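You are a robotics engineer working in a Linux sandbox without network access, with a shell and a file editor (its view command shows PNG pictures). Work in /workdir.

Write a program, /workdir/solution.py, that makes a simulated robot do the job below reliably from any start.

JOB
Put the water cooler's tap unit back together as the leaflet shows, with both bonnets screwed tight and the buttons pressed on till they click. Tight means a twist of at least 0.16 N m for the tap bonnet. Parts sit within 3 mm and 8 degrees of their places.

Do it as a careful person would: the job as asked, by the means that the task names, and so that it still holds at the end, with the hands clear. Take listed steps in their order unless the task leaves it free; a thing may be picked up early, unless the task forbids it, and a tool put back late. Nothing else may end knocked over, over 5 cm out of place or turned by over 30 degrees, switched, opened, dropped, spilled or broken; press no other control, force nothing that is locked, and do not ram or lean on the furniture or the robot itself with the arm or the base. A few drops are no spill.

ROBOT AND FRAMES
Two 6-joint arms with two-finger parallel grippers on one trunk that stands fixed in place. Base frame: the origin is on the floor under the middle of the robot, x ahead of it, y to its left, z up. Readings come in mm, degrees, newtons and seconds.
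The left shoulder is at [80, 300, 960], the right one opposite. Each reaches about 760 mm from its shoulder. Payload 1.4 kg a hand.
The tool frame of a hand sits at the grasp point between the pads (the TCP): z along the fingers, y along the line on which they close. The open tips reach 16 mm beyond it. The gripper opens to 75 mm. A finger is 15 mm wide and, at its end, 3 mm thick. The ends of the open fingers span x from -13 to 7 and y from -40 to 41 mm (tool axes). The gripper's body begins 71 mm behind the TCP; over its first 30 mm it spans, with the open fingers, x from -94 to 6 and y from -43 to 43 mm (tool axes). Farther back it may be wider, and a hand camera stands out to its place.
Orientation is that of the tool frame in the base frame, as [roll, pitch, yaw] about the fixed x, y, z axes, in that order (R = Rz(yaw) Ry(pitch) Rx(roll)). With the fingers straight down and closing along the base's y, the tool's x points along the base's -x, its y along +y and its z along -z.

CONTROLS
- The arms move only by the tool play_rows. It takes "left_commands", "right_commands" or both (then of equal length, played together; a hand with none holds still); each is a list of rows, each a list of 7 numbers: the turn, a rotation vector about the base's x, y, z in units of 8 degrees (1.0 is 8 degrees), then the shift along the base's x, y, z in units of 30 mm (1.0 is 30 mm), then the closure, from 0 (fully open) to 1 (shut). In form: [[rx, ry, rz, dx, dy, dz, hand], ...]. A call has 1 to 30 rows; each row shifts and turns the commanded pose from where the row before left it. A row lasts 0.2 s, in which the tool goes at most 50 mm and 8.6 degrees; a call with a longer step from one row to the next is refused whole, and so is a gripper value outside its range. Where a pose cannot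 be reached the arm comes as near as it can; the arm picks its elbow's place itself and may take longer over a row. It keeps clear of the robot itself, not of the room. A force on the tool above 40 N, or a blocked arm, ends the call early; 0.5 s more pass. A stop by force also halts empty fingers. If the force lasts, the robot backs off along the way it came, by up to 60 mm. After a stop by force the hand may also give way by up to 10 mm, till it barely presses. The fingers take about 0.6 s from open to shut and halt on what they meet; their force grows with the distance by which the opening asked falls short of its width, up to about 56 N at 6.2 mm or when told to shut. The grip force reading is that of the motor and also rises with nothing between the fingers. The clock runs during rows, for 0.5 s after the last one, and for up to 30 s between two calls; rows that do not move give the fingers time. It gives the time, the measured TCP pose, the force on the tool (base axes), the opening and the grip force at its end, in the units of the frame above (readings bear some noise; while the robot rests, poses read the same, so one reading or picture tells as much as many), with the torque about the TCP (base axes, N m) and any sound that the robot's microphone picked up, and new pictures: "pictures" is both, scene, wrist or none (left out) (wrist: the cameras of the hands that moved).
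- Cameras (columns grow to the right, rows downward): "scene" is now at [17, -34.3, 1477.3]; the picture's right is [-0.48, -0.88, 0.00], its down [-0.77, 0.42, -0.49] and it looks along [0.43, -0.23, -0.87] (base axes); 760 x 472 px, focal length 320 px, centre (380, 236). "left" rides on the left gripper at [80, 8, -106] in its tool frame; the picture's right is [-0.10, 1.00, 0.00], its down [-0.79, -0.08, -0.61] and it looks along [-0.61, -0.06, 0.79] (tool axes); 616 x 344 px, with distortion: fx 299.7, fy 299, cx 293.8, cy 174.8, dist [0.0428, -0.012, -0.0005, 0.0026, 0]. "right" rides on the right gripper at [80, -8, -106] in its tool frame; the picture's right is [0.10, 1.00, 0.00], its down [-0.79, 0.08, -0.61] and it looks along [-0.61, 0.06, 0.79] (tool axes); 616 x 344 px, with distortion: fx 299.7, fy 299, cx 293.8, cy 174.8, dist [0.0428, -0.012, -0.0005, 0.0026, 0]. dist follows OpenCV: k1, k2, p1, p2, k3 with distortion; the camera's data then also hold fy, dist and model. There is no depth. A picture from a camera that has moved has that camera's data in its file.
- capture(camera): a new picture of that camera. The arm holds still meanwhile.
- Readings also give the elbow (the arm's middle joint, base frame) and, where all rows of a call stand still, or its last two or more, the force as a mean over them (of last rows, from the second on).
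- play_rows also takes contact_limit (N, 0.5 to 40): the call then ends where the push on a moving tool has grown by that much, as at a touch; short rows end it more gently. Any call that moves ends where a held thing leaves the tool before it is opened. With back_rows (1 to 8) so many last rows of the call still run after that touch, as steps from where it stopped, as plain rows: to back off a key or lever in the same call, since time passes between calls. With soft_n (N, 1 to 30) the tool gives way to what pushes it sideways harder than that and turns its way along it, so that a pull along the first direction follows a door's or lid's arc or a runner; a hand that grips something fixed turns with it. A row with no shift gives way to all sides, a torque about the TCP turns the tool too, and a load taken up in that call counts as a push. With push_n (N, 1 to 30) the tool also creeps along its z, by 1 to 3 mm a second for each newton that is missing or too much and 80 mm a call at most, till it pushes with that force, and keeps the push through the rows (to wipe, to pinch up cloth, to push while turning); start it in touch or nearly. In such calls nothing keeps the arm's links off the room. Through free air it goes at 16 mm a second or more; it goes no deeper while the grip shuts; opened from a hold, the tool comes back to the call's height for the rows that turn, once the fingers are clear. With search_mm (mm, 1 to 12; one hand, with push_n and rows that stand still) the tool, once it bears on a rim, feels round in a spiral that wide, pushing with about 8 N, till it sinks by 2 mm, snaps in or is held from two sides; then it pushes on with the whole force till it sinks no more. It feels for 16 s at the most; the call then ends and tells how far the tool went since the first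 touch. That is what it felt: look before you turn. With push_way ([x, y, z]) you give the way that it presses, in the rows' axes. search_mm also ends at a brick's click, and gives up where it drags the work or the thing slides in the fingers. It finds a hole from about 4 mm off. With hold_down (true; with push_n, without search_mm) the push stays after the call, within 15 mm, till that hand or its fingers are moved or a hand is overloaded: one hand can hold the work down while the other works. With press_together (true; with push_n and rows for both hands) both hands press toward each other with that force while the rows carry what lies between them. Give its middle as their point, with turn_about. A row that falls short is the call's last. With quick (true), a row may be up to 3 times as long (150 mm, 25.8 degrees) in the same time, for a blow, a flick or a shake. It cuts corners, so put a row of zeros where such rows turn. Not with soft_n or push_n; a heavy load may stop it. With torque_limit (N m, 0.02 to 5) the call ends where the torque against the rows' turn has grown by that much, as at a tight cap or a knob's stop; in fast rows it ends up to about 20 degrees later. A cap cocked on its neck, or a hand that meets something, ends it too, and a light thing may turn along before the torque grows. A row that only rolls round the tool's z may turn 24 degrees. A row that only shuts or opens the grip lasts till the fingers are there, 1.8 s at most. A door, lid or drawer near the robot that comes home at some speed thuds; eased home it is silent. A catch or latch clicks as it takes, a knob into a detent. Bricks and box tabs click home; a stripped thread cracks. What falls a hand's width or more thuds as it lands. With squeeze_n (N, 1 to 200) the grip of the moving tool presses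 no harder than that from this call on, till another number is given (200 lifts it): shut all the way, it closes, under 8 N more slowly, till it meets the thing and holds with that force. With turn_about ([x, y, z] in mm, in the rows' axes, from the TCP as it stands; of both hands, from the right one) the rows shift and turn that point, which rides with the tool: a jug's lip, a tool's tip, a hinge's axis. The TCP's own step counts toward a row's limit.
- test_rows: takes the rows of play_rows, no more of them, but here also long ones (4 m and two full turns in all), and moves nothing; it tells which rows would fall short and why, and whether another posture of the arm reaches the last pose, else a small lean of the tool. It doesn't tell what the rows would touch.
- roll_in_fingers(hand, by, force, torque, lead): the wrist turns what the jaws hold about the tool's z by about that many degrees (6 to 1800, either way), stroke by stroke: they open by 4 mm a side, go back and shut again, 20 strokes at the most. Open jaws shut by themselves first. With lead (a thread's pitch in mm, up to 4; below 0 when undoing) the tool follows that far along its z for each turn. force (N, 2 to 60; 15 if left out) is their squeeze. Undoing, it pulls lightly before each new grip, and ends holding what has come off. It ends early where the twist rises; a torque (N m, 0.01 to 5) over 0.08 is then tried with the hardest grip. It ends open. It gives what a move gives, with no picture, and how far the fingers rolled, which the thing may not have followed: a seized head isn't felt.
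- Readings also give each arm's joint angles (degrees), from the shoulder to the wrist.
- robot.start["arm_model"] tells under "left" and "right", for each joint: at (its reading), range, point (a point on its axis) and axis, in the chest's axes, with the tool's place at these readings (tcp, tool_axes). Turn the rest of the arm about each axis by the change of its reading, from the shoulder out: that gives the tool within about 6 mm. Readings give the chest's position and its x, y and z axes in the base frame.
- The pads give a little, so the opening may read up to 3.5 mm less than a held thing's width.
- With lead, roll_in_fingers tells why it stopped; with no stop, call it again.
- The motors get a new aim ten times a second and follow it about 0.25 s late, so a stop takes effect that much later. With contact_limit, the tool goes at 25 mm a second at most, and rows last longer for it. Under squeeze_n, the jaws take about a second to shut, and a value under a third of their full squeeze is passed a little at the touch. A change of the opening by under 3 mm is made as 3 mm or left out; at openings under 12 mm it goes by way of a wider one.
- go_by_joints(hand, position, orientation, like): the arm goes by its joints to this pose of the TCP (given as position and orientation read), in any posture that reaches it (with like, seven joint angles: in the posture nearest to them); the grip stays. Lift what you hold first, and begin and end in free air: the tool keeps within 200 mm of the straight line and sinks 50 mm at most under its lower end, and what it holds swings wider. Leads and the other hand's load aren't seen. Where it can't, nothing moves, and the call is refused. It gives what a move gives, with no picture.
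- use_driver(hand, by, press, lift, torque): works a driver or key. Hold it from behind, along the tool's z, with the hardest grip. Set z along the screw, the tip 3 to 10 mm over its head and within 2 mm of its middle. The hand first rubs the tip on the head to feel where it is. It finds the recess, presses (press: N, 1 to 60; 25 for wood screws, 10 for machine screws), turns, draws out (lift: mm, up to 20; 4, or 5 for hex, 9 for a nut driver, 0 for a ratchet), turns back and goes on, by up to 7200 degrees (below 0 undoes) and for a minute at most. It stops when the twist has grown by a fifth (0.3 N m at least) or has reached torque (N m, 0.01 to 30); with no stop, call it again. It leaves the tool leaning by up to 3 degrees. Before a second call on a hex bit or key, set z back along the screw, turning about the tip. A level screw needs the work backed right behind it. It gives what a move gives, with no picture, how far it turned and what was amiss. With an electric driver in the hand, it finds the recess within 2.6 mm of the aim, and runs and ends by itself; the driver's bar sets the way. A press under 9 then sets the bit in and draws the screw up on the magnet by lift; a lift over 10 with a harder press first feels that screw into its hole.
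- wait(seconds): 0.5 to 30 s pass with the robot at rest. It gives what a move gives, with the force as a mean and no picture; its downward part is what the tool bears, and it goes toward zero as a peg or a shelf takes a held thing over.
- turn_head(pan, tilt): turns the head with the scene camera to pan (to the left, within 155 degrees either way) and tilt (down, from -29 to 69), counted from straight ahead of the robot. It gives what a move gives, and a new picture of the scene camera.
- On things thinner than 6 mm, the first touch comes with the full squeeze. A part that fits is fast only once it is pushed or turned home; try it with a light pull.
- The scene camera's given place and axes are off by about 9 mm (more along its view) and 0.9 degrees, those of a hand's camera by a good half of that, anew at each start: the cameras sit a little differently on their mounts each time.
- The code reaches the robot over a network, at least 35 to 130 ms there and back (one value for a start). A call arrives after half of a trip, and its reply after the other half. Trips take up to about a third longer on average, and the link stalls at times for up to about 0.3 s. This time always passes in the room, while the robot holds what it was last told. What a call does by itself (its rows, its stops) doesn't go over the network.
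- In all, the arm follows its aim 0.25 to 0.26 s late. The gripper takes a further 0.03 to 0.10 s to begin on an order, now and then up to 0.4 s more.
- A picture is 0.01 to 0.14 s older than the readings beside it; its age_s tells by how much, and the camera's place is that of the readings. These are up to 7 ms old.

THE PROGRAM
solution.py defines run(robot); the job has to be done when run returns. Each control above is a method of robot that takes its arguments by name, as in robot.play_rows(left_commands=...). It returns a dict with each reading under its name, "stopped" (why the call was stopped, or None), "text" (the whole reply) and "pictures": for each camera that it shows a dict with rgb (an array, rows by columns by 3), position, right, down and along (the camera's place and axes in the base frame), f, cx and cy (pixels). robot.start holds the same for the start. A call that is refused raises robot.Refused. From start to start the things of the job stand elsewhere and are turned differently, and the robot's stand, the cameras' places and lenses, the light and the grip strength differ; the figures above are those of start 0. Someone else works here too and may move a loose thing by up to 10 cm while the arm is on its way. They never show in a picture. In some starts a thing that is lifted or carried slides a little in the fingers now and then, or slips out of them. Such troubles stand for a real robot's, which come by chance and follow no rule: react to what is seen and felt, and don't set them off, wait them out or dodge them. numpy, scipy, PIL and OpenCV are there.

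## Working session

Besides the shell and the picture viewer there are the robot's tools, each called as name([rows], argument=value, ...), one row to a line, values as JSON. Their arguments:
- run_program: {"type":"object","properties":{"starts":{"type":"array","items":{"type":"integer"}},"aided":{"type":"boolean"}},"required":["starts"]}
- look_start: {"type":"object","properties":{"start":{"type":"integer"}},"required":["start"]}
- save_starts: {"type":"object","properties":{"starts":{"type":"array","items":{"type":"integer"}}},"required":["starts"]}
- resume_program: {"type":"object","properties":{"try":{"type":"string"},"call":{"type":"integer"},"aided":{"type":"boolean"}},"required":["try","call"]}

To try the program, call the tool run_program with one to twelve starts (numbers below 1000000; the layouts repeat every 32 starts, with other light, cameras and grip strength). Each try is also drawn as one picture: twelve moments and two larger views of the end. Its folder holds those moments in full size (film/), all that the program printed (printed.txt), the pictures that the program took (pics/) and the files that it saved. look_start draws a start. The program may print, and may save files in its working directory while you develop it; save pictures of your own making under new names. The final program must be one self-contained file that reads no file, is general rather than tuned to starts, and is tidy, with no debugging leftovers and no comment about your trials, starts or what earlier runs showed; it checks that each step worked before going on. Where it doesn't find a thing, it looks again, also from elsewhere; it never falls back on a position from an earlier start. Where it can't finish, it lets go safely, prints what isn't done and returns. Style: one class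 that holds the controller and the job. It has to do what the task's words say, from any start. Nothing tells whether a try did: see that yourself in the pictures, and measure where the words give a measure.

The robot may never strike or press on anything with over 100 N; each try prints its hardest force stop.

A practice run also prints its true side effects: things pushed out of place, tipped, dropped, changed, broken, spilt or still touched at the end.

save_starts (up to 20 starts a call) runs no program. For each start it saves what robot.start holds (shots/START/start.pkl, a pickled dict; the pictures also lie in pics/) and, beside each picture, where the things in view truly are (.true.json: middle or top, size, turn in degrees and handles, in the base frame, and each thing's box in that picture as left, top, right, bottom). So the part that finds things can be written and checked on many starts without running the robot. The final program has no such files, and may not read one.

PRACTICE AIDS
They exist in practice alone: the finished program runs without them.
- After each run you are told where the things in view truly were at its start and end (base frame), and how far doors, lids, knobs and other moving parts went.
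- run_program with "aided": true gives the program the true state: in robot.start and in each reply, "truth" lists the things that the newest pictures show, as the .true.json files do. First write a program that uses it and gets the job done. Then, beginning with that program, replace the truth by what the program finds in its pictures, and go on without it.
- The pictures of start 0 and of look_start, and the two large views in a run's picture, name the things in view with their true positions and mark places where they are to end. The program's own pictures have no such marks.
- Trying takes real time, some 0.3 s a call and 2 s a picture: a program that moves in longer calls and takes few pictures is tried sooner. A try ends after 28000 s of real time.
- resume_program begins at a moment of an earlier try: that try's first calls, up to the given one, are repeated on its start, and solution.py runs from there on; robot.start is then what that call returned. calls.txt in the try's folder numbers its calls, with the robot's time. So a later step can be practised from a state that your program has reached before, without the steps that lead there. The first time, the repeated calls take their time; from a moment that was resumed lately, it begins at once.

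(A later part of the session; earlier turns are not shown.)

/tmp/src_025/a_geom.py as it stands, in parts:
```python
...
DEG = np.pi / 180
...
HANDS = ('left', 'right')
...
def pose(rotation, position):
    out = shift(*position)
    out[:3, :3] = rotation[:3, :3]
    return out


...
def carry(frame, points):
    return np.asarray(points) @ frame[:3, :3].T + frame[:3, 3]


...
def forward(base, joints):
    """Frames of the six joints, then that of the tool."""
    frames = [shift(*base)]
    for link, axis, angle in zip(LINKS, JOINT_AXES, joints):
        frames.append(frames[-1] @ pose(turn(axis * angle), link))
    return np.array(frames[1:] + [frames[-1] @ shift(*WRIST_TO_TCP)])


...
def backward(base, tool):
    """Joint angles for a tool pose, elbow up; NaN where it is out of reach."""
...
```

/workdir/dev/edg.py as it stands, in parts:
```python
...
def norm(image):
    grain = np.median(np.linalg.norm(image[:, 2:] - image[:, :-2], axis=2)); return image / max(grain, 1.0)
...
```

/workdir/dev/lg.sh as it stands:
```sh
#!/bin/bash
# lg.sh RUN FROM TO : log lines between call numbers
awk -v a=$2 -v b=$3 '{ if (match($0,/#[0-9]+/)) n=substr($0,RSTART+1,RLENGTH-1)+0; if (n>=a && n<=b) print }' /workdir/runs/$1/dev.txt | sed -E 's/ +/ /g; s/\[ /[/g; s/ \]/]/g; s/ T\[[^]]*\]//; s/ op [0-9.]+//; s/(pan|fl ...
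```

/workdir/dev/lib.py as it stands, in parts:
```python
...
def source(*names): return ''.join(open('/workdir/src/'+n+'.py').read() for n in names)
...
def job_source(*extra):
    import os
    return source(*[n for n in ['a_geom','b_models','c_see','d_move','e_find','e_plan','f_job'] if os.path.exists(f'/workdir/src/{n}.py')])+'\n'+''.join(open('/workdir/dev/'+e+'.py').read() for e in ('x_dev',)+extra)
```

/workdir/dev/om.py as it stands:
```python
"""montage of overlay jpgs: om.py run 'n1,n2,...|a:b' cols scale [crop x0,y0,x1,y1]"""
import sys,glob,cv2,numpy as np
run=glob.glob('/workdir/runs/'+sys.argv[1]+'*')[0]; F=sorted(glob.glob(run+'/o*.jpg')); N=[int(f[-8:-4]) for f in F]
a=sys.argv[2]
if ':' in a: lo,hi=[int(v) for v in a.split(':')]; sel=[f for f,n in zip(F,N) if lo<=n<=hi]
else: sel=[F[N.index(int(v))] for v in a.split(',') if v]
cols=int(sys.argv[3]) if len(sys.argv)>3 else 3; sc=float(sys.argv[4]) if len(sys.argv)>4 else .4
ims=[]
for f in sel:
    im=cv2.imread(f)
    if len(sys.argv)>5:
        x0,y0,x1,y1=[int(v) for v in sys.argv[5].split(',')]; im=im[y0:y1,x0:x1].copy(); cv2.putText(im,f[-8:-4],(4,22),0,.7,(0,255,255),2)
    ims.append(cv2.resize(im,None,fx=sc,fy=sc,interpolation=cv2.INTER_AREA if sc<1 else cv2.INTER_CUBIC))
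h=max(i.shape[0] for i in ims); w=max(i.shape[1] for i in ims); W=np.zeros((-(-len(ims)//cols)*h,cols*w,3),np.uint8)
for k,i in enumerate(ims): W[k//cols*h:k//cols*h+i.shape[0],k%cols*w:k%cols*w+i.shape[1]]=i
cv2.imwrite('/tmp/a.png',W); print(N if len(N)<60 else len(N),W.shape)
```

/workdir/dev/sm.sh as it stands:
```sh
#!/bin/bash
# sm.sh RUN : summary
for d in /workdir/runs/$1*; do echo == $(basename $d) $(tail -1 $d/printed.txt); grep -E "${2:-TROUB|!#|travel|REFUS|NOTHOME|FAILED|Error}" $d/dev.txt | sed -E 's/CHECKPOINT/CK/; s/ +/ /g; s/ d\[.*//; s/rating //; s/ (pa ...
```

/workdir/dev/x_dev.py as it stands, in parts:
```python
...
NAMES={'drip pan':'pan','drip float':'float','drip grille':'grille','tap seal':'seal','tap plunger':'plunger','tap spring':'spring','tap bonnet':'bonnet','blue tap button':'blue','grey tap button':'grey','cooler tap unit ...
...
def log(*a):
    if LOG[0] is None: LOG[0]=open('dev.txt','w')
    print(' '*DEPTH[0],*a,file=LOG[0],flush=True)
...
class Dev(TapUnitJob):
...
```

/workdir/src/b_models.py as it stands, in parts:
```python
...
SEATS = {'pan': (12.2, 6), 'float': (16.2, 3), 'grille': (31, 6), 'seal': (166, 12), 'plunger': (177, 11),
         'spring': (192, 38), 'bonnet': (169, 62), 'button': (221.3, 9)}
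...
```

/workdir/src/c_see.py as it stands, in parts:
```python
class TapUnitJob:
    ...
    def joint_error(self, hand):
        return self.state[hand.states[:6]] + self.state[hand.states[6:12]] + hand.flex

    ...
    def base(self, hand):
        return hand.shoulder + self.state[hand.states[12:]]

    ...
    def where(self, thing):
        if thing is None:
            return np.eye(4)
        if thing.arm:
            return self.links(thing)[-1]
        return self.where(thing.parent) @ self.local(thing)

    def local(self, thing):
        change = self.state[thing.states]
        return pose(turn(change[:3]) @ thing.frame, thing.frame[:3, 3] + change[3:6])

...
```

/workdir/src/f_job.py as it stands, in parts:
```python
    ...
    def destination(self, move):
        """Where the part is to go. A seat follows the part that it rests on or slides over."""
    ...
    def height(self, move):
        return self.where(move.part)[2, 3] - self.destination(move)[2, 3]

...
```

View /workdir/runs/026_start31/film.png

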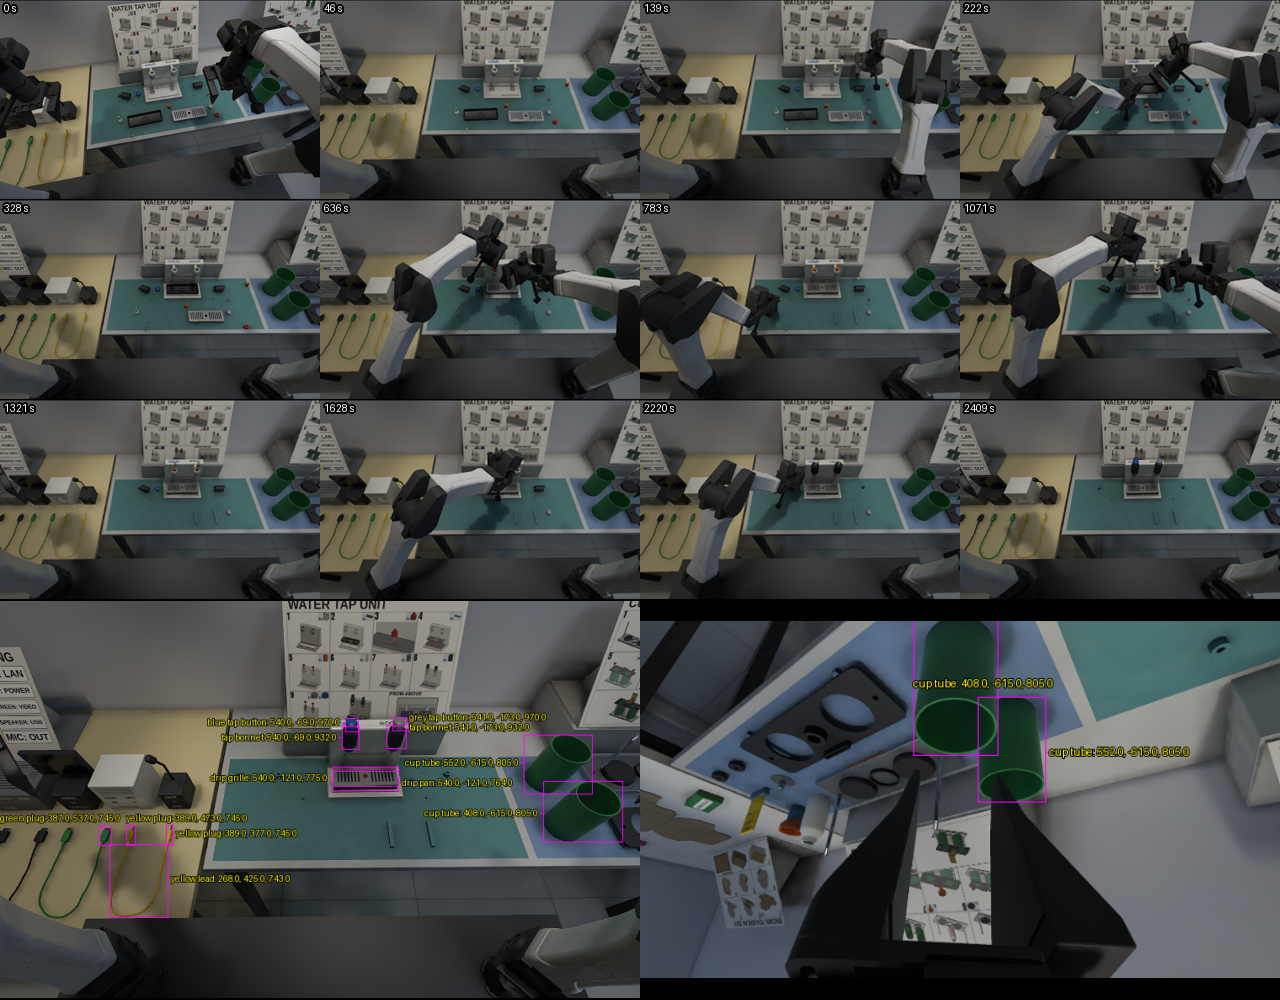

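```bash
cd /workdir; dev/sm.sh 026 'TROUB|!#|travel|REFUS|NOTHOME|FAILED|Error|CHECKP|PLAN|STROKES'; ls runs/026_start31 | grep -v '^[ov][0-9]'
```

```text
== 026_start31 calls 1731 cpu 156
 CK pan0 call 0 t 0.0 cpu 0
 PLAN pan 0 left grasp 7 lean 45 19.2 to [-0.8 0. 19. ] [-0.2 -0. 1. ] 1s
 NOTHOME pan behind [-0.2 0.6] above [0.9 3.8] 
 CK float0 call 176 t 266.9 cpu 39
 PLAN float 0 right grasp 6 lean 48 17.8 to [-0.1 -0. 17.9] [-0.2 -0. 1. ] 1s
 TROUBLE #194 the fingers missed the float
 PLAN float 0 right grasp 6 lean 48 17.9 to [-0.1 0. 17.9] [-0.2 -0. 1. ] 1s
 TROUBLE #199 the float has moved
 PLAN float 0 right grasp 6 lean 48 18.0 to [-0.1 0. 17.9] [-0.2 0. 1. ] 1s
 CK grille0 call 276 t 430.3 cpu 55
 PLAN grille 0 right grasp 30 lean -20 15.5 to [-1.2 0. 38.8] [-0.3 -0. 1. ] 1s
 NOTHOME grille behind [-4.3 -4.2] above [4.8 4.6]
 CK seal1 call 406 t 576.8 cpu 69
 PLAN seal 1 left grasp 5 lean 42 22.0 to [ 0. 52.1 166. ] [0. 0. 1.] 1s
 CK seal-1 call 479 t 672.1 cpu 74
 PLAN seal -1 right grasp 5 lean 42 21.4 to [ 0. -52.1 166. ] [0. 0. 1.] 0s
 CK plunger1 call 533 t 747.4 cpu 79
 PLAN plunger 1 left grasp 6 lean 48 23.7 to [ 0. 52.1 177. ] [0. 0. 1.] 1s
 CK plunger-1 call 593 t 835.5 cpu 84
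 PLAN plunger -1 right grasp 6 lean 48 22.1 to [ 0. -52.1 177. ] [0. 0. 1.] 0s
 CK spring1 call 642 t 907.8 cpu 87
 PLAN spring 1 left grasp 6 lean 48 20.2 to [ -0. 52.1 192. ] [0. 0. 1.] 1s
 NOTHOME spring behind [5.5 5.5] above [41.7 41.8]
 NOTHOME spring behind [5.2 5.1] above [39.2 39.2]
 NOTHOME spring behind [4.1 4.1] above [39.1 39.1]
 NOTHOME spring behind [5.9 5.9] above [39.5 39.4]
 NOTHOME spring behind [6.7 6.7] above [40. 40.1]
 NOTHOME spring behind [5.7 5.6] above [40.6 40.6]
 TROUBLE #883 the spring did not go home
 PLAN spring 1 left grasp 6 lean 48 20.3 to [ 0. 52.1 192. ] [0. 0. 1.] 1s
 CK spring-1 call 966 t 1231.1 cpu 112
 PLAN spring -1 right grasp 5 lean 42 19.4 to [ 0. -52.1 192. ] [0. 0. 1.] 0s
 CK bonnet1 call 1019 t 1309.5 cpu 115
 PLAN bonnet 1 left grasp 4 lean 80 22.6 to [ 0. 52.1 169. ] [0. 0. 1.] 1s
 STROKES left 70 5.0 -85.0
 !#1262 stopped in row 27 (left hand): the torque grew by the amount asked; the commanded pose is now the meas
 !#1273 stopped in row 3 (left hand): the torque grew by the amount asked; the commanded pose is now the measu
 CK bonnet-1 call 1277 t 1742.0 cpu 130
 PLAN bonnet -1 right grasp 4 lean 80 19.9 to [ 0. -52.1 169. ] [0. 0. 1.] 0s
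 STROKES right 70 55.0 -35.0
 !#1529 stopped in row 14 (right hand): the torque grew by the amount asked; the commanded pose is now the mea
 !#1551 stopped in row 3 (right hand): the torque grew by the amount asked; the commanded pose is now the meas
 !#1562 stopped in row 8 (right hand): the torque grew by the amount asked; the commanded pose is now the meas
 CK blue1 call 1566 t 2204.3 cpu 145
 PLAN blue button 1 left grasp 6 lean 48 22.5 to [ 0. 52.1 221.3] [0. 0. 1.] 0s
 !#1629 stopped in row 7 (left hand): the arm was blocked; the commanded pose is now the measured one
 !#1630 stopped in row 6 (left hand): the arm was blocked; the commanded pose is now the measured one
 NOTHOME button behind [5.2 4.9] above [9. 9.]
 !#1682 heard: snap
 CK grey-1 call 1689 t 2330.5 cpu 152
 PLAN grey button -1 right grasp 5 lean 42 22.4 to [ 0. -52.1 221.3] [0. 0. 1.] 0s
 !#1722 heard: snap
== 026_start4 calls 1005 cpu 93
 CK pan0 call 0 t 0.0 cpu 1
 PLAN pan 0 left grasp 7 lean 45 19.8 to [-0.8 0. 19. ] [-0.2 0. 1. ] 1s
 CK float0 call 81 t 166.3 cpu 25
 PLAN float 0 right grasp 6 lean 48 18.5 to [-0.1 0. 17.9] [-0.2 0. 1. ] 1s
 CK grille0 call 134 t 245.4 cpu 30
 PLAN grille 0 right grasp 30 lean -20 15.9 to [-1.2 0. 38.8] [-0.3 -0. 1. ] 1s
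 CK seal1 call 179 t 315.6 cpu 36
 PLAN seal 1 left grasp 5 lean 42 22.5 to [ 0. 52.1 166. ] [0. 0. 1.] 1s
 CK seal-1 call 229 t 402.1 cpu 41
 PLAN seal -1 right grasp 5 lean 42 22.5 to [ 0. -52.1 166. ] [0. 0. 1.] 0s
 CK plunger1 call 290 t 487.3 cpu 46
 PLAN plunger 1 left grasp 6 lean 48 23.7 to [ -0. 52.1 177. ] [0. 0. 1.] 1s
 CK plunger-1 call 327 t 556.4 cpu 49
 PLAN plunger -1 right grasp 7 lean 53 22.8 to [ 0. -52.1 177. ] [0. 0. 1.] 0s
 CK spring1 call 378 t 643.0 cpu 53
 PLAN spring 1 left grasp 5 lean 42 20.3 to [ -0. 52.1 192. ] [0. 0. 1.] 0s
 CK spring-1 call 461 t 743.4 cpu 58
 PLAN spring -1 right grasp 5 lean 42 20.5 to [ 0. -52.1 192. ] [0. 0. 1.] 0s
 CK bonnet1 call 513 t 823.0 cpu 62
 PLAN bonnet 1 left grasp 6 lean 100 19.9 to [ 0. 52.1 169. ] [0. 0. 1.] 1s
 STROKES left 70 20.0 -70.0
 TROUBLE #616 the bonnet has moved
 STROKES left 70 20.0 -70.0
 !#757 stopped in row 28 (left hand): the torque grew by the amount asked; the commanded pose is now the measu
 !#768 stopped in row 4 (left hand): the torque grew by the amount asked; the commanded pose is now the measur
 CK bonnet-1 call 772 t 1271.4 cpu 78
 PLAN bonnet -1 right grasp 6 lean 100 17.6 to [ -0. -52.1 169. ] [0. 0. 1.] 1s
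 STROKES right 70 70.0 -20.0
 !#989 stopped in row 24 (right hand): the torque grew by the amount asked; the commanded pose is now the meas
 !#1000 stopped in row 3 (right hand): the torque grew by the amount asked; the commanded pose is now the meas
 CK blue1 call 1004 t 1677.4 cpu 89
 TROUBLE #1005 found no way to grasp the blue button and seat it
 TROUBLE #1005 found no way to grasp the blue button and seat it
 TROUBLE #1005 found no way to grasp the blue button and seat it
 TROUBLE #1005 found no way to grasp the blue button and seat it
 TROUBLE #1005 found no way to grasp the blue button and seat it
 TROUBLE #1005 found no way to grasp the blue button and seat it
 TROUBLE #1005 found no way to grasp the blue button and seat it
 TROUBLE #1005 found no way to grasp the blue button and seat it
 TROUBLE #1005 found no way to grasp the blue button and seat it
 TROUBLE #1005 found no way to grasp the blue button and seat it
 FAILED blue button 1
== 026_start8 calls 2973 cpu 257
 CK pan0 call 0 t 0.0 cpu 1
 PLAN pan 0 right grasp 59 lean 20 18.4 to [-1.4 0. 20.9] [-0.3 -0. 1. ] 1s
 CK float0 call 109 t 187.9 cpu 23
 PLAN float 0 right grasp 6 lean 48 18.1 to [-0.1 0. 17.9] [-0.2 0. 1. ] 1s
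 CK grille0 call 158 t 265.2 cpu 29
 PLAN grille 0 right grasp 29 lean -35 14.2 to [-1.2 0. 38.8] [-0.3 0. 1. ] 1s
 NOTHOME grille behind [-1.8 -2.6] above [6.6 7.8]
 NOTHOME grille behind [-3.1 -2.8] above [5.5 5.8]
 NOTHOME grille behind [-3.1 -3.1] above [4.4 5.7]
 NOTHOME grille behind [-0.7 -0.7] above [7.4 7.9]
 NOTHOME grille behind [-2.3 -1.5] above [5.8 4.3]
 NOTHOME grille behind [-0.7 -1. ] above [5.6 4.3]
 TROUBLE #475 the grille did not go home
 PLAN grille 0 right grasp 30 lean -20 13.9 to [-1.2 0. 38.8] [-0.3 0. 1. ] 1s
 NOTHOME grille behind [ 0.1 -0.3] above [4.9 2.2]
 NOTHOME grille behind [-1.2 -1.4] above [5. 3.6]
 NOTHOME grille behind [-0.4 -0.9] above [5.8 3.7]
 NOTHOME grille behind [-3.2 -3.3] above [5.6 6.4]
 NOTHOME grille behind [-4.3 -4.2] above [6.7 6.2]
 NOTHOME grille behind [-2.3 -2.8] above [7.1 4.7]
 TROUBLE #805 the grille did not go home
 PLAN grille 0 right grasp 30 lean -20 14.0 to [-1.2 0. 38.8] [-0.3 0. 1. ] 1s
 NOTHOME grille behind [-3.8 -3.9] above [5.6 6. ]
 NOTHOME grille behind [-2.3 -2.1] above [8.1 8. ]
 NOTHOME grille behind [-3.2 -4.4] above [9.5 7.9]
 NOTHOME grille behind [-3.2 -3. ] above [6.9 4.8]
 NOTHOME grille behind [-3.1 -3.4] above [6.8 5.5]
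 NOTHOME grille behind [-3. -2.9] above [7.7 7.8]
 TROUBLE #1090 the grille did not go home
 PLAN grille 0 right grasp 30 lean -20 14.0 to [-1.2 0. 38.8] [-0.3 -0. 1. ] 1s
 NOTHOME grille behind [-1.1 -2.3] above [4.5 4.3]
 NOTHOME grille behind [-4. -4.3] above [5.5 7.3]
 NOTHOME grille behind [-1.4 -2.5] above [5.1 5.9]
 NOTHOME grille behind [-3.7 -3.4] above [4.9 7.1]
 NOTHOME grille behind [-3.5 -3.9] above [4.7 7.3]
 NOTHOME grille behind [-4.7 -3.8] above [4.1 5.2]
 TROUBLE #1448 the grille did not go home
 PLAN grille 0 right grasp 30 lean -20 14.0 to [-1.2 -0. 38.8] [-0.3 -0. 1. ] 1s
 NOTHOME grille behind [-0.1 -0.4] above [5.5 2.8]
 NOTHOME grille behind [-2.3 -2.2] above [9.4 5.9]
 NOTHOME grille behind [-4.4 -3.3] above [7.7 4.6]
 NOTHOME grille behind [-3.9 -4.3] above [6. 6.9]
 NOTHOME grille behind [-1.6 -1.4] above [5.7 3.7]
 NOTHOME grille behind [-0.2 -0.2] above [7.8 6.3]
 TROUBLE #1794 the grille did not go home
 PLAN grille 0 right grasp 30 lean -20 14.0 to [-1.2 0. 38.8] [-0.3 0. 1. ] 1s
 CK seal1 call 1885 t 1782.5 cpu 179
 PLAN seal 1 left grasp 5 lean 42 22.5 to [ -0. 52.1 166. ] [0. 0. 1.] 1s
 CK seal-1 call 1961 t 1885.7 cpu 186
 PLAN seal -1 left grasp 5 lean 42 22.5 to [ -0. -52.1 166. ] [0. 0. 1.] 0s
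 CK plunger1 call 2018 t 1960.5 cpu 192
 PLAN plunger 1 right grasp 5 lean 42 24.3 to [ 0. 52.1 177. ] [0. 0. 1.] 1s
 CK plunger-1 call 2088 t 2048.1 cpu 198
 PLAN plunger -1 right grasp 5 lean 42 24.3 to [ -0. -52.1 177. ] [0. 0. 1.] 0s
 NOTHOME plunger behind [2.5 2.4] above [11. 11.1] 
 CK spring1 call 2157 t 2140.5 cpu 203
 PLAN spring 1 left grasp 5 lean 42 20.7 to [ 0. 52.1 192. ] [0. 0. 1.] 1s
 CK spring-1 call 2233 t 2234.5 cpu 210
 PLAN spring -1 right grasp 5 lean 42 20.7 to [ -0. -52.1 192. ] [0. 0. 1.] 0s
 NOTHOME spring behind [1.2 1.4] above [22.8 22.8]
 CK bonnet1 call 2330 t 2342.6 cpu 217
 PLAN bonnet 1 right grasp 5 lean 90 23.3 to [ 0. 52.1 169. ] [0. 0. 1.] 1s
 !#2410 stopped in row 7 (right hand): the torque grew by the amount asked; the commanded pose is now the meas
 STROKES right 60 85.0 -5.0
 !#2546 stopped in row 24 (right hand): the torque grew by the amount asked; the commanded pose is now the mea
 !#2557 stopped in row 4 (right hand): the torque grew by the amount asked; the commanded pose is now the meas
 CK bonnet-1 call 2561 t 2736.4 cpu 230
 PLAN bonnet -1 left grasp 5 lean 90 22.7 to [ 0. -52.1 169. ] [0. 0. 1.] 1s
 STROKES left 50 5.0 -85.0
 TROUBLE #2687 the way to the bonnet is blocked
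 STROKES left 50 5.0 -85.0
 !#2820 stopped in row 25 (left hand): the torque grew by the amount asked; the commanded pose is now the meas
 !#2831 stopped in row 3 (left hand): the torque grew by the amount asked; the commanded pose is now the measu
 CK blue1 call 2835 t 3164.3 cpu 246
 PLAN blue button 1 left grasp 5 lean 42 23.1 to [ 0. 52.1 221.3] [0. 0. 1.] 0s
 !#2895 heard: snap
 CK grey-1 call 2902 t 3243.5 cpu 251
 PLAN grey button -1 left grasp 5 lean 42 23.1 to [ 0. -52.1 221.3] [0. 0. 1.] 1s
 !#2964 heard: snap
calls.txt
ck_blue1.pkl
ck_bonnet-1.pkl
ck_bonnet1.pkl
ck_float0.pkl
ck_grey-1.pkl
ck_grille0.pkl
ck_pan0.pkl
ck_plunger-1.pkl
ck_plunger1.pkl
ck_seal-1.pkl
ck_seal1.pkl
ck_spring-1.pkl
ck_spring1.pkl
dev.txt
film
film.png
log.pkl
pics
printed.txt
solution.py
```

```bash
cd /workdir && dev/lg.sh 026_start31 1019 1100 130 | head -60; grep twist runs/026_start31/dev.txt | cut -c1-120
```

```text
 #1019 L un90 pl58 sp65 R un90 pl56 sp70 @unit [-0.2 -52.7 191.8] ax[-0.6 0.9] y0.0 d[0.1 1.1 0.3] t0
 INSTALLED spring -1
 CHECKPOINT bonnet1 call 1019 t 1309.5 cpu 115
 PLAN bonnet 1 left grasp 4 lean 80 rating 22.6 to [0. 52.1 169.] [0. 0. 1.] 1s
 > take #1021
 #1025 L un98 bo86 @mat [-0.6 179.7 17.3] ax[21.3 53.2] y68.1 d[-1.2 0.7 0.3] t90
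 settle 1 [-0.4 -0.3 -0.1 0.8 -0.8 -0.1] 
 #1028 L un97 bo72 bo75 @mat [-0.6 179.8 17.4] ax[21.5 53.1] y68.0 d[-1.2 0.8 0.4] t90
 settle 1 [-0.2 -0.4 0.1 0.5 -0.8 0.3] 
 #1031 L un97 bo71 bo74 @mat [-0.6 179.7 17.4] ax[21.5 53.1] y67.9 d[-1.2 0.6 0.4] t90
 settle 3 [1.1 -0.1 -0.6 0.5 0.5 0.5] 
 #1038 L un97 bo75 @left [-5.5 183.8 58.1] ax[21.1 53.3] y-21.4 d[-1.3 0.8 0.1] t90
 > mate #1038
 #1041 L bo83 @left [-1.5 53.2 252.2] ax[0.4 -0.1] y-40.3 d[-0.8 0.8 -0.8] t0
 #1046 L pl92 bo84 R un80 pl92 bo82 @left [1.1 53.2 235.4] ax[0.4 -0.4] y-40.0 d[-0.3 0.8 0.4] t1
 settle 4 [0.8 -0.8 -0.4 -0.3 -0.2 -0.4] 
 #1052 L pl90 bo85 R un82 pl90 bo77 @left [1.6 51.1 234.2] ax[0.9 0.8] y-39.9 d[-0.6 1.2 0.2] t1
 settle 3 [-0.5 0. 0.1 0. -0.2 0.7] 
 #1057 L pl97 bo85 R un84 pl88 bo81 @left [2.7 52.5 233.9] ax[-0.1 -0.6] y-40.1 d[0.1 1.1 -0.1] t1
 settle 6 [0.2 -0.5 -0.2 -0.4 0.3 -0.7] 
 #1065 L pl95 bo84 R un79 pl95 bo82 @left [2.2 51. 235.6] ax[0.6 0.2] y-40.1 d[-0.1 0.9 0.6] t0
 settle 7 [0.8 -1.4 -0.6 0. -0.1 -0.] 
 #1074 L pl97 bo84 R un82 pl95 bo77 @left [1.7 51.1 234.6] ax[1.4 0.8] y-39.6 d[-0.3 1.2 0.6] t1
 settle 5 [0.3 -1.5 -0.4 0.2 -0. 0.3] 
 nudge #1080 [-1.1 -1.7 0.3 0.5 0.5 3.2] h 55.5 F[-0.8 1.1 -0.5]
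 nudge #1081 [-0.5 -0.3 0.3 1.1 -0.2 0.6] h 48.9 F[0.4 0.3 0.1]
 nudge #1082 [-1. -0.5 0.2 0.4 0.3 1.2] h 41.6 F[0. 0.8 0.5]
 nudge #1083 [-1. -1.4 -0.3 -0.1 -0.8 0.3] h 35.3 F[-0.5 0.2 0.7]
 nudge #1084 [0.5 -0.5 -0.5 1.7 -0.4 1.5] h 27.8 F[-0.3 -0.3 -0.8]
 nudge #1085 [-0.1 -0.5 -0.3 0.2 -0.6 2.3] h 19.5 F[-1.3 -0.6 0.4]
 #1087 L un86 bo79 R un84 bo95 @left [2. 52.6 189.4] ax[0.4 -0.3] y-39.8 d[-0.4 1.3 0.4] t0
 settle 5 [0.7 -0.8 -0.4 -0.3 0.2 -1.3] 
 #1094 L un84 bo85 R un85 bo97 @left [2. 51.2 190.] ax[0.8 0.6] y-39.8 d[-0.1 1.1 0.] t1
 settle 2 [0.2 -0.9 -0.3 0.3 -0.1 -0.4] 
 #1098 L un80 bo82 R un85 bo96 @left [1.8 51.7 188.8] ax[1. 0.2] y-39.8 d[-0.3 1.5 -0.2] t1
 settle 2 [0.1 -1.1 -0.3 0.3 -0.2 0.3] 
  twist #1130 60 of 60 False [-0.9, 0.0, 3.4] [0.02, 0.01, 0.03] unit [0.1 0.3] -0.1
  twist #1149 90 of 90 False [-1.8, -2.1, 3.9] [-0.09, 0.01, 0.01] unit [0.  0.5] -0.1
  twist #1160 90 of 90 False [-3.1, 0.6, 3.9] [-0.23, -0.17, 0.08] unit [-0.1  0.6] -0.0
  twist #1171 90 of 90 False [-2.1, 0.8, 5.3] [-0.15, -0.06, 0.02] unit [-0.2  0.6] 0.1
  twist #1181 90 of 90 False [-1.2, 0.5, 4.8] [-0.07, -0.21, 0.02] unit [-0.5  0.6] 0.2
  twist #1191 90 of 90 False [-1.3, 0.7, 5.6] [-0.14, -0.13, 0.03] unit [-0.6  0.6] 0.3
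  twist #1202 90 of 90 False [-2.6, 0.4, 4.4] [-0.1, -0.21, 0.05] unit [-0.7  0.6] 0.4
  twist #1213 90 of 90 False [-2.9, 1.3, 5.4] [-0.08, -0.29, 0.05] unit [-0.9  0.5] 0.5
  twist #1224 90 of 90 False [-1.1, 0.2, 5.0] [-0.05, -0.12, 0.06] unit [-1.2  0.5] 0.5
  twist #1234 90 of 90 False [-3.4, 2.7, 4.2] [-0.25, -0.33, 0.05] unit [-1.2  0.4] 0.6
  twist #1244 90 of 90 False [-3.0, 2.0, 4.1] [-0.12, -0.34, 0.09] unit [-1.4  0.3] 0.6
  twist #1253 90 of 90 False [-2.8, 0.9, 4.0] [-0.14, -0.19, 0.01] unit [-1.4  0.2] 0.7
  twist #1263 76 of 90 True [-0.9, 1.3, 2.9] [0.53, -0.04, -0.05] unit [-1.5  0.1] 0.7
  twist #1274 1 of 12 True [2.0, 0.3, -0.5] [0.15, 0.09, -0.04] unit [-1.7 -0.7] 0.5
  twist #1405 49 of 50 False [0.2, -1.1, 4.1] [-0.03, -0.11, 0.04] unit [-1.2 -0.5] 0.5
  twist #1426 89 of 90 False [3.9, -1.8, 4.4] [-0.18, 0.2, 0.06] unit [-1.3 -0.3] 0.5
  twist #1437 89 of 90 False [0.1, -0.6, 4.6] [-0.33, -0.17, 0.05] unit [-1.3 -0.4] 0.6
  twist #1447 90 of 90 False [1.1, -0.7, 4.1] [-0.26, -0.14, 0.03] unit [-1.3 -0.4] 0.5
  twist #1456 89 of 90 False [2.7, -0.6, 3.9] [-0.46, -0.12, 0.09] unit [-1.2 -0.4] 0.5
  twist #1466 89 of 90 False [1.7, -0.6, 5.1] [-0.34, -0.03, 0.02] unit [-1.3 -0.4] 0.4
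  twist #1475 90 of 90 False [2.0, 0.1, 6.0] [-0.13, 0.18, 0.01] unit [-1.3 -0.3] 0.4
  twist #1483 89 of 90 False [1.6, -0.6, 5.5] [-0.38, 0.05, 0.06] unit [-1.5 -0.5] 0.3
  twist #1493 89 of 90 False [1.2, -0.9, 4.7] [-0.19, 0.04, 0.06] unit [-1.7 -0.6] 0.3
  twist #1502 89 of 90 False [0.7, -0.7, 5.5] [-0.23, -0.06, 0.05] unit [-1.7 -0.7] 0.3
  twist #1512 89 of 90 False [1.7, -1.2, 5.1] [-0.35, -0.15, 0.1] unit [-1.8 -0.8] 0.3
  twist #1521 89 of 90 False [2.1, -0.2, 4.5] [-0.26, -0.07, 0.06] unit [-1.8 -0.8] 0.2
  twist #1530 36 of 90 True [0.1, 0.0, -0.1] [0.1, -0.1, -0.12] unit [-1.8 -0.8] 0.2
  twist #1541 12 of 12 False [-1.5, -2.9, 9.5] [-0.1, 0.02, 0.31] unit [-2.1 -0.5] 0.2
  twist #1552 2 of 90 True [2.0, 1.3, -0.2] [0.14, 0.03, -0.08] unit [-2.3 -0.5] 0.3
  twist #1563 3 of 12 True [0.9, 0.0, -0.4] [-0.01, 0.1, 0.0] unit [-2.5 -0.4] 0.5
```

```bash
cd /workdir && dev/lg.sh 026_start8 158 290 140
```

```text
 #158 L un78 pa58 fl58 fl62 R un78 pa37 fl97 fl86 @unit [-0.6 0.1 15.3] ax[-2.1 -0.4] y-0.0 d[-0.6 0.3 -0.9] t0
 INSTALLED float 0
 CHECKPOINT grille0 call 158 t 265.2 cpu 29
 PLAN grille 0 right grasp 29 lean -35 rating 14.2 to [-1.2 0. 38.8] [-0.3 0. 1.] 1s
 > take #161
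 #164 R un96 gr99 @mat [-156.7 -106.2 10.] ax[0. 0.] y0.4 d[-1. 0.7 -0.5] t0
 settle 1 [0.3 -0.2 0.5 1.2 0.1 -0.6] 
 #167 R un99 gr99 @mat [-156.7 -106.3 10.] ax[0. 0.] y0.4 d[-1. 0.6 -0.5] t0
 #169 R un99 gr99 @mat [-156.9 -105.9 9.9] ax[0. 0.] y0.5 d[-1.2 1.1 -0.6] t0
 settle 3 [-0.2 0. 0.1 -0.6 0.2 0.3] 
 #176 R un99 gr99 @right [-158.1 -117.2 54.6] ax[-0.2 0.7] y180.0 d[-1.5 -0.3 0.1] t1
 > mate #176
 #179 R un86 gr99 @right [-4.3 -4.3 58.4] ax[-16.8 1.6] y179.5 d[-1.9 0.8 -0.3] t17
 #183 L un88 gr90 R un82 gr99 @right [-5. -0.4 47.1] ax[-17.3 0.8] y-179.9 d[-0.6 0.3 0.4] t18
 settle 6 [-0.4 0.6 -0.1 -0.3 -0.2 1.1] 
 #191 L un80 gr87 R un82 gr99 @right [-2.7 3. 46.1] ax[-18.5 -0.4] y-179.8 d[-0.3 0.4 0.4] t19
 settle 7 [0.7 0.7 0.3 -0.2 -0.1 0.9] 
 #200 L un87 gr86 R un82 gr99 @right [-1.2 0.6 46.5] ax[-18.5 0.8] y179.7 d[-0.8 0.1 -0.2] t19
 settle 5 [0.3 1.3 0.2 0.3 -0.2 0.5] 
 #207 L un86 gr85 R un82 gr99 @right [-2.7 2.2 46.8] ax[-19.1 0.3] y-180.0 d[-0.3 0.6 0.] t19
 settle 5 [0.4 1.6 0.1 0.5 0.3 0.2] 
 #214 L un84 gr87 R un79 gr99 @right [-3.1 2.3 47.5] ax[-19.4 0.3] y-179.8 d[-0.8 -0.4 -0.2] t20
 settle 4 [0.4 1.6 0.3 0.4 0.3 -0.4] 
 nudge #219 [0.2 2.5 0.1 -1.8 -1.2 -3.1] h 6.4 F[-0.8 -0.9 -0.8]
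 nudge #220 [0.1 2.7 0. -1.9 -2. -5.2] h 5.6 F[-1.1 0.8 1.2]
 nudge #221 [0.1 2.4 0.2 -1.6 -2.3 -6.1] h 5.7 F[-0.2 -0.1 -0.7]
 nudge #222 [0.2 2.5 0.2 -1.9 -1.7 -5.8] h 5.5 F[-0.4 0.5 0.3]
 > tuck #223
 settle 2 [0.3 1.4 0.1 -0.5 -1.5 -2.2] FAIL
 #227 L un90 gr89 R un85 gr99 @right [-4.7 1.9 46.6] ax[-19.1 0.5] y179.9 d[-1.2 0.3 -0.1] t19
 NOTHOME grille behind [-1.8 -2.6] above [6.6 7.8] @unit [-1. 0.4 12.1] ax[0. 0.] y0.0 d[-1. -0.3 -0.2] t0
 #230 L un88 gr83 R un85 gr99 @right [-3.6 2. 50.1] ax[-19.3 0.5] y179.8 d[-1.1 0.5 -0.7] t20
 settle 4 [0.3 0.7 0. -0.2 -0.5 -1.1] 
 #236 L un89 gr85 R un83 gr99 @right [-2.2 3.1 49.4] ax[-18.6 0.1] y-179.7 d[-0.7 0.4 -0.3] t19
 settle 8 [0.7 0.6 0.3 -1.2 -0.6 0.] FAIL
 #246 L un84 gr85 R un78 gr99 @right [-0.7 1.5 47.3] ax[-18.4 0.8] y179.9 d[-0.1 -0.1 0.5] t19
 settle 8 [0.7 0.7 -0.1 1.9 -0.1 1.5] FAIL
 #256 L un86 gr89 R un85 gr99 @right [-4.6 1.7 45.8] ax[-18.4 0.6] y-179.6 d[-1. 0.1 0.] t19
 settle 3 [0.4 1.3 0.1 -0. -0.4 0.1] 
 #261 L un88 gr85 R un81 gr99 @right [-1.8 2.1 47.2] ax[-19.2 0.5] y-179.9 d[-0.3 0.5 0.5] t20
 settle 3 [0.3 1.7 -0.2 -0.2 -0.2 -0.3] 
 nudge #265 [0.2 1.7 0.2 -2. -0.4 -1.8] h 5.2 F[-0.2 -0.5 0.]
 nudge #266 [0.1 1.9 0.1 -2.3 -0.9 -5.5] h 4.6 F[-0.4 -0.2 0.2]
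 nudge #267 [-0.2 1.8 0.1 -2.1 -1.4 -6.2] h 4.8 F[-0.3 -1. 0.7]
 > tuck #268
 settle 2 [0.1 0.3 -0.1 0.8 0.5 -0.1] FAIL
 #272 L un91 gr76 R un77 gr99 @right [-5.4 2.4 44.8] ax[-18.5 0.1] y-179.8 d[0.3 -0.5 0.1] t19
 NOTHOME grille behind [-3.1 -2.8] above [5.5 5.8] @unit [-1. 0.4 12.1] ax[0. 0.] y0.0 d[-1. -0.6 -0.2] t0
 #275 L un90 gr86 R un68 un82 gr99 @right [-6.3 2.7 50.3] ax[-18.2 -0.1] y-179.9 d[-0.5 0.6 0.5] t19
 settle 7 [0.1 1.7 -0.1 -0.3 -0. -0.5] 
 #284 L un86 gr81 R un78 gr99 @right [-1.1 2.5 47.8] ax[-19.6 0.3] y-180.0 d[-0.6 -0.1 0.1] t20
 settle 6 [0.3 1.3 -0.1 0.4 -0.2 -0.4] 
```

```bash
cd /workdir && rm -f /tmp/a.png && python3 dev/om.py 026_start8 213,214,226,227 2 0.62
```

```text
713 (854, 1528, 3)
```

View /tmp/a.png

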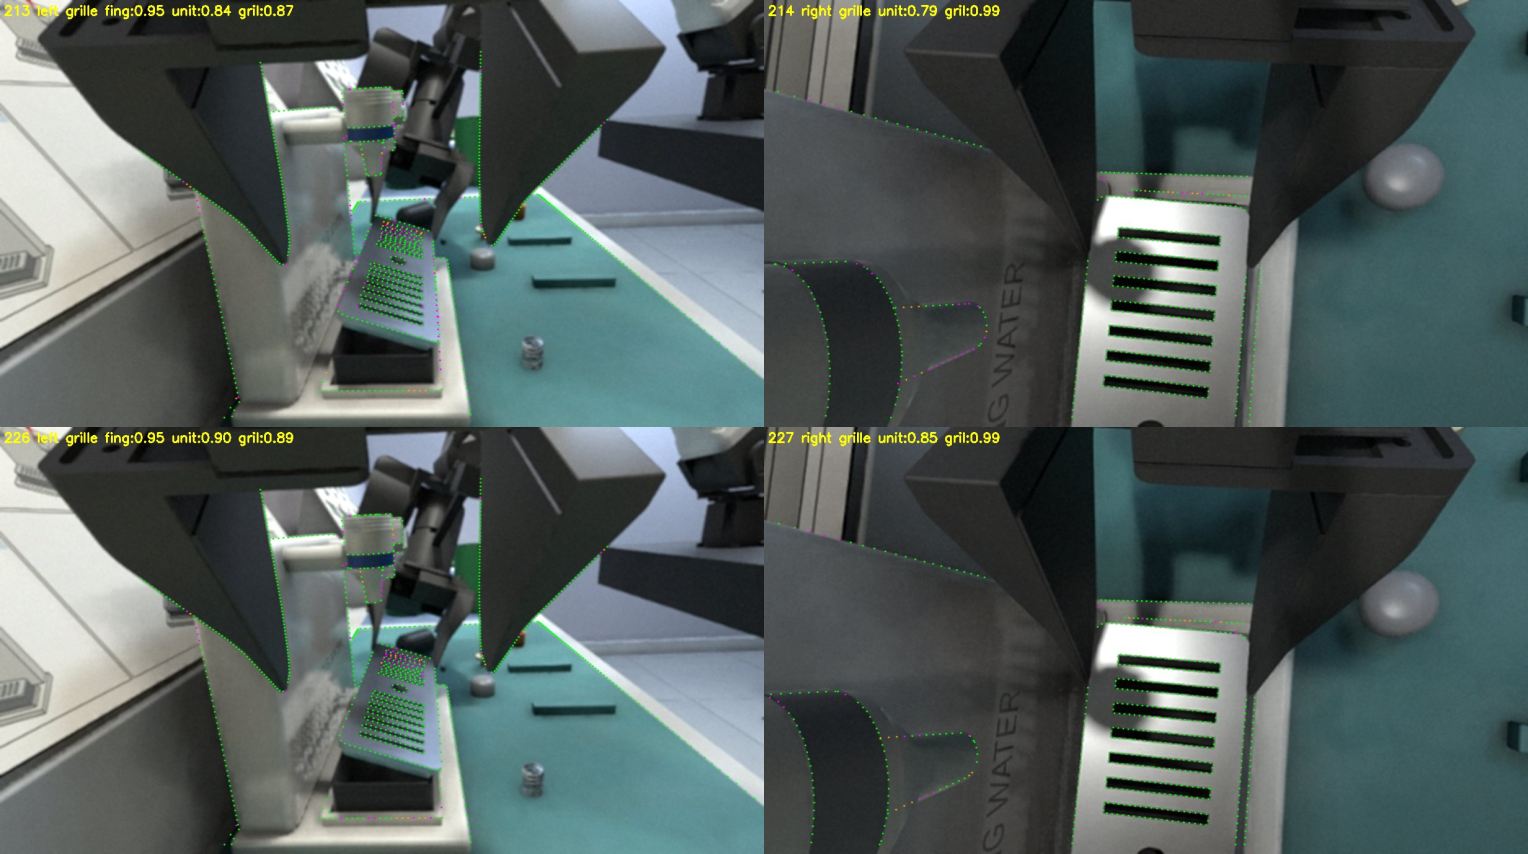

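```bash
cd /workdir && export OMP_NUM_THREADS=1 OPENBLAS_NUM_THREADS=1 && cat dev/lib.py | head -30 && cat > dev/lash.py <<'EOF'
import sys,glob,pickle
sys.path.insert(0,'dev'); from lib import *
exec(job_source()); exec(open('dev/x_dev.py').read())
from scipy.optimize import least_squares
def load(run):
    L=pickle.load(open('runs/%s/log.pkl'%run,'rb')); out=[]
    H={h:[] for h in HANDS}; N=[]
    for n,k,a,r in L:
        if 'left_position' not in r: continue
        N.append(n)
        for h,s in zip(HANDS,(1,-1)):
            F=pose(Rotation.from_euler('xyz',r[h+'_orientation'],degrees=True).as_matrix(),r[h+'_position'])
            H[h].append(backward(np.array([60,300*s,960.]),F))
    N=np.array(N); H={h:np.array(v) for h,v in H.items()}
    segs={}
    for f in sorted(glob.glob('runs/%s/v*.pkl'%run)):
        d=pickle.load(open(f,'rb')); n=int(f[-8:-4]); j=Dev.__new__(Dev); vars(j).update(pickle.loads(d['job']))
        for h in j.hands:
            if h.held and h.move.side is not None and d['name']==h.name:
                p=h.held; c=carry(j.where(p),p.model.middle); T=[t for t in d['truth'] if NAMES.get(t['name'])==p.name.split()[0]]
                if not T: continue
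                t=min(T,key=lambda t:np.linalg.norm(t['centre']-c)); ht=j.height(h.move)
                if np.linalg.norm(t['centre']-c)>6 or not SEATS[p.kind][1]+1<ht<SEATS[p.kind][1]+10 or np.linalg.norm((j.where(p)-j.destination(h.move))[:2,3])>10: continue
                key=(run,h.name,p.kind,h.move.side,round(h.move.rating,4))
                i=np.searchsorted(N,n)-1
                segs.setdefault(key,dict(H=H[h.name],i=[],c=[],p=carry(j.local(p),p.model.middle),e=j.joint_error(h),b=j.base(h)))
                segs[key]['i'].append(i); segs[key]['c'].append(t['centre'])
    return segs
S={}
for run in sys.argv[1:]: S.update(load(run))
pickle.dump(S,open('/tmp/lash.pkl','wb')); print([(k[:3],len(v['i'])) for k,v in S.items()])
EOF
time python3 dev/lash.py 026_start8 026_start31 026_start4
```

```text
import sys,pickle,time
sys.path.insert(0,'/workdir/dev')
from mont import load,mont,bright
import numpy as np
np.set_printoptions(precision=2,suppress=True,linewidth=220)
def source(*names): return ''.join(open('/workdir/src/'+n+'.py').read() for n in names)
def overlay(view,fits,sc=2,flip=True):
    import cv2
    im=cv2.resize(bright(view.rgb),None,fx=sc,fy=sc,interpolation=cv2.INTER_CUBIC)
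    for pixels,normals,offsets,left,strength in fits:
        for p,n,o,l,s in zip(pixels,normals,offsets,left,strength):
            c=(0,255,0) if abs(l)<.8 and s>1.6 else (255,0,255) if s>1.6 else (255,160,0)
            u=((p+n*(o-l)+.5)*sc-.5); cv2.circle(im,tuple((u*8).astype(int).tolist()),8 if sc<3 else 12,c,-1,cv2.LINE_AA,3)
    return np.ascontiguousarray(im[::-1,::-1]) if flip and view.camera.name!='scene' else im
def plot(Y,w=1500,h=300,labels=None,lim=None,grid=0.5):
    import cv2
    Y=np.array(Y,float); im=np.full((h,w,3),255,np.uint8); lo,hi=lim or (np.nanmin(Y),np.nanmax(Y))
    fy=lambda v:int(h-14-(v-lo)/(hi-lo+1e-9)*(h-24)); fx=lambda i:int(40+i*(w-50)/max(1,len(Y)-1))
    for g in np.arange(np.ceil(lo/grid)*grid,hi,grid): cv2.line(im,(40,fy(g)),(w,fy(g)),(210,210,210),1); cv2.putText(im,f'{g:.1f}',(2,fy(g)+4),0,.4,(0,0,0),1)
    C=[(255,0,0),(0,160,0),(0,0,255),(230,160,0),(200,0,200),(0,190,190),(0,0,0)]
    for k in range(Y.shape[1]):
        P=np.array([(fx(i),fy(v)) for i,v in enumerate(Y[:,k])]); cv2.polylines(im,[P],False,C[k%7],1,cv2.LINE_AA)
        for p in P: cv2.circle(im,tuple(p.tolist()),2,C[k%7],-1)
    for i,l in enumerate(labels or []): cv2.putText(im,l,(fx(i)-3,h-2),0,.4,(0,0,0),1)
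    return im
def job_source(*extra):
    import os
    return source(*[n for n in ['a_geom','b_models','c_see','d_move','e_find','e_plan','f_job'] if os.path.exists(f'/workdir/src/{n}.py')])+'\n'+''.join(open('/workdir/dev/'+e+'.py').read() for e in ('x_dev',)+extra)
[(('026_start8', 'right', 'pan'), 5), (('026_start8', 'right', 'float'), 3), (('026_start8', 'right', 'grille'), 31), (('026_start8', 'right', 'grille'), 28), (('026_start8', 'right', 'grille'), 31), (('026_start8', 'right', 'grille'), 29), (('026_start8', 'right', 'grille'), 29), (('026_start8', 'right', 'grille'), 4), (('026_start8', 'left', 'seal'), 5), (('026_start8', 'left', 'seal'), 5), (('026_start8', 'right', 'plunger'), 5), (('026_start8', 'right', 'plunger'), 3), (('026_start8', 'left', 'spring'), 5), (('026_start8', 'right', 'spring'), 8), (('026_start8', 'right', 'bonnet'), 5), (('026_start8', 'left', 'bonnet'), 5), (('026_start8', 'left', 'button'), 5), (('026_start8', 'left', 'button'), 5), (('026_start31', 'left', 'pan'), 9), (('026_start31', 'right', 'float'), 4), (('026_start31', 'right', 'grille'), 9), (('026_start31', 'left', 'seal'), 5), (('026_start31', 'right', 'seal'), 3), (('026_start31', 'left', 'plunger'), 4), (('026_start31', 'right', 'plunger'), 3), (('026_start31', 'left', 'spring'), 31), (('026_start31', 'left', 'spring'), 5), (('026_start31', 'right', 'spring'), 2), (('026_start31', 'left', 'bonnet'), 5), (('026_start31', 'right', 'bonnet'), 5), (('026_start31', 'left', 'button'), 10), (('026_start31', 'right', 'button'), 2), (('026_start4', 'left', 'pan'), 2), (('026_start4', 'right', 'float'), 2), (('026_start4', 'right', 'grille'), 2), (('026_start4', 'right', 'seal'), 3), (('026_start4', 'left', 'plunger'), 1), (('026_start4', 'right', 'plunger'), 1), (('026_start4', 'left',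 'spring'), 3), (('026_start4', 'right', 'spring'), 2), (('026_start4', 'left', 'bonnet'), 5), (('026_start4', 'right', 'bonnet'), 3)]
real	0m9.791s
user	0m5.456s
sys	0m2.122s
```

```bash
cd /workdir && export OMP_NUM_THREADS=1 OPENBLAS_NUM_THREADS=1 && cat > dev/lash2.py <<'EOF'
import sys,glob,pickle
sys.path.insert(0,'dev'); from lib import *
exec(source('a_geom','b_models'))
from scipy.optimize import least_squares
S=pickle.load(open('/tmp/lash.pkl','rb'))
def play(H,B):
    b=np.zeros(6); out=[b]
    for d in np.diff(H,axis=0): b=(b-np.nan_to_num(d)).clip(-B,B); out.append(b)
    return np.array(out)
def res(B,keys,show=False):
    R=[]
    for k in keys:
        s=S[k]; i0=max(min(s['i'])-10,0); b=play(s['H'][i0:max(s['i'])+1],np.abs(B)*DEG)*np.sign(B)
        r=np.array([c-carry(forward(s['b'],s['H'][i]+s['e']+b[i-i0])[-1],s['p']) for i,c in zip(s['i'],s['c'])]); R.append(r-r.mean(0))
    return np.vstack(R)
for sel in (('026_start8','right'),('026_start31','left'),('026_start8','left'),('026_start31','right')):
    keys=[k for k in S if k[:2]==sel and len(S[k]['i'])>2]
    f=least_squares(lambda B:res(B,keys).ravel(),np.full(6,.03),diff_step=.2,loss='soft_l1',f_scale=.5)
    print(sel,len(res(np.zeros(6),keys)),'rms0',res(np.zeros(6),keys).std(0),'rms',res(f.x,keys).std(0),'B',np.array2string(f.x,precision=3),'sd',np.sqrt(np.diag(np.linalg.pinv(f.jac.T@f.jac)))*.4)
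EOF
python3 dev/lash2.py
```

```text
('026_start8', 'right') 181 rms0 [0.48 0.68 0.48] rms [0.36 0.37 0.43] B [ 0.132  0.055  0.007 -0.001  0.011  0.016] sd [0.   0.   0.01 0.01 0.01 0.02]
('026_start31', 'left') 69 rms0 [0.5  0.58 0.36] rms [0.32 0.3  0.34] B [ 0.135  0.02  -0.001 -0.035  0.016  0.034] sd [0.01 0.01 0.01 0.02 0.02 0.06]
('026_start8', 'left') 30 rms0 [0.53 0.57 0.39] rms [0.29 0.34 0.29] B [ 0.163  0.058 -0.003 -0.019 -0.014  0.036] sd [0.02 0.01 0.01 0.02 0.03 0.11]
('026_start31', 'right') 24 rms0 [0.37 0.56 0.26] rms [0.29 0.19 0.25] B [ 0.111  0.01   0.003 -0.013  0.038  0.09 ] sd [0.02 0.01 0.01 0.03 0.03 0.07]
```

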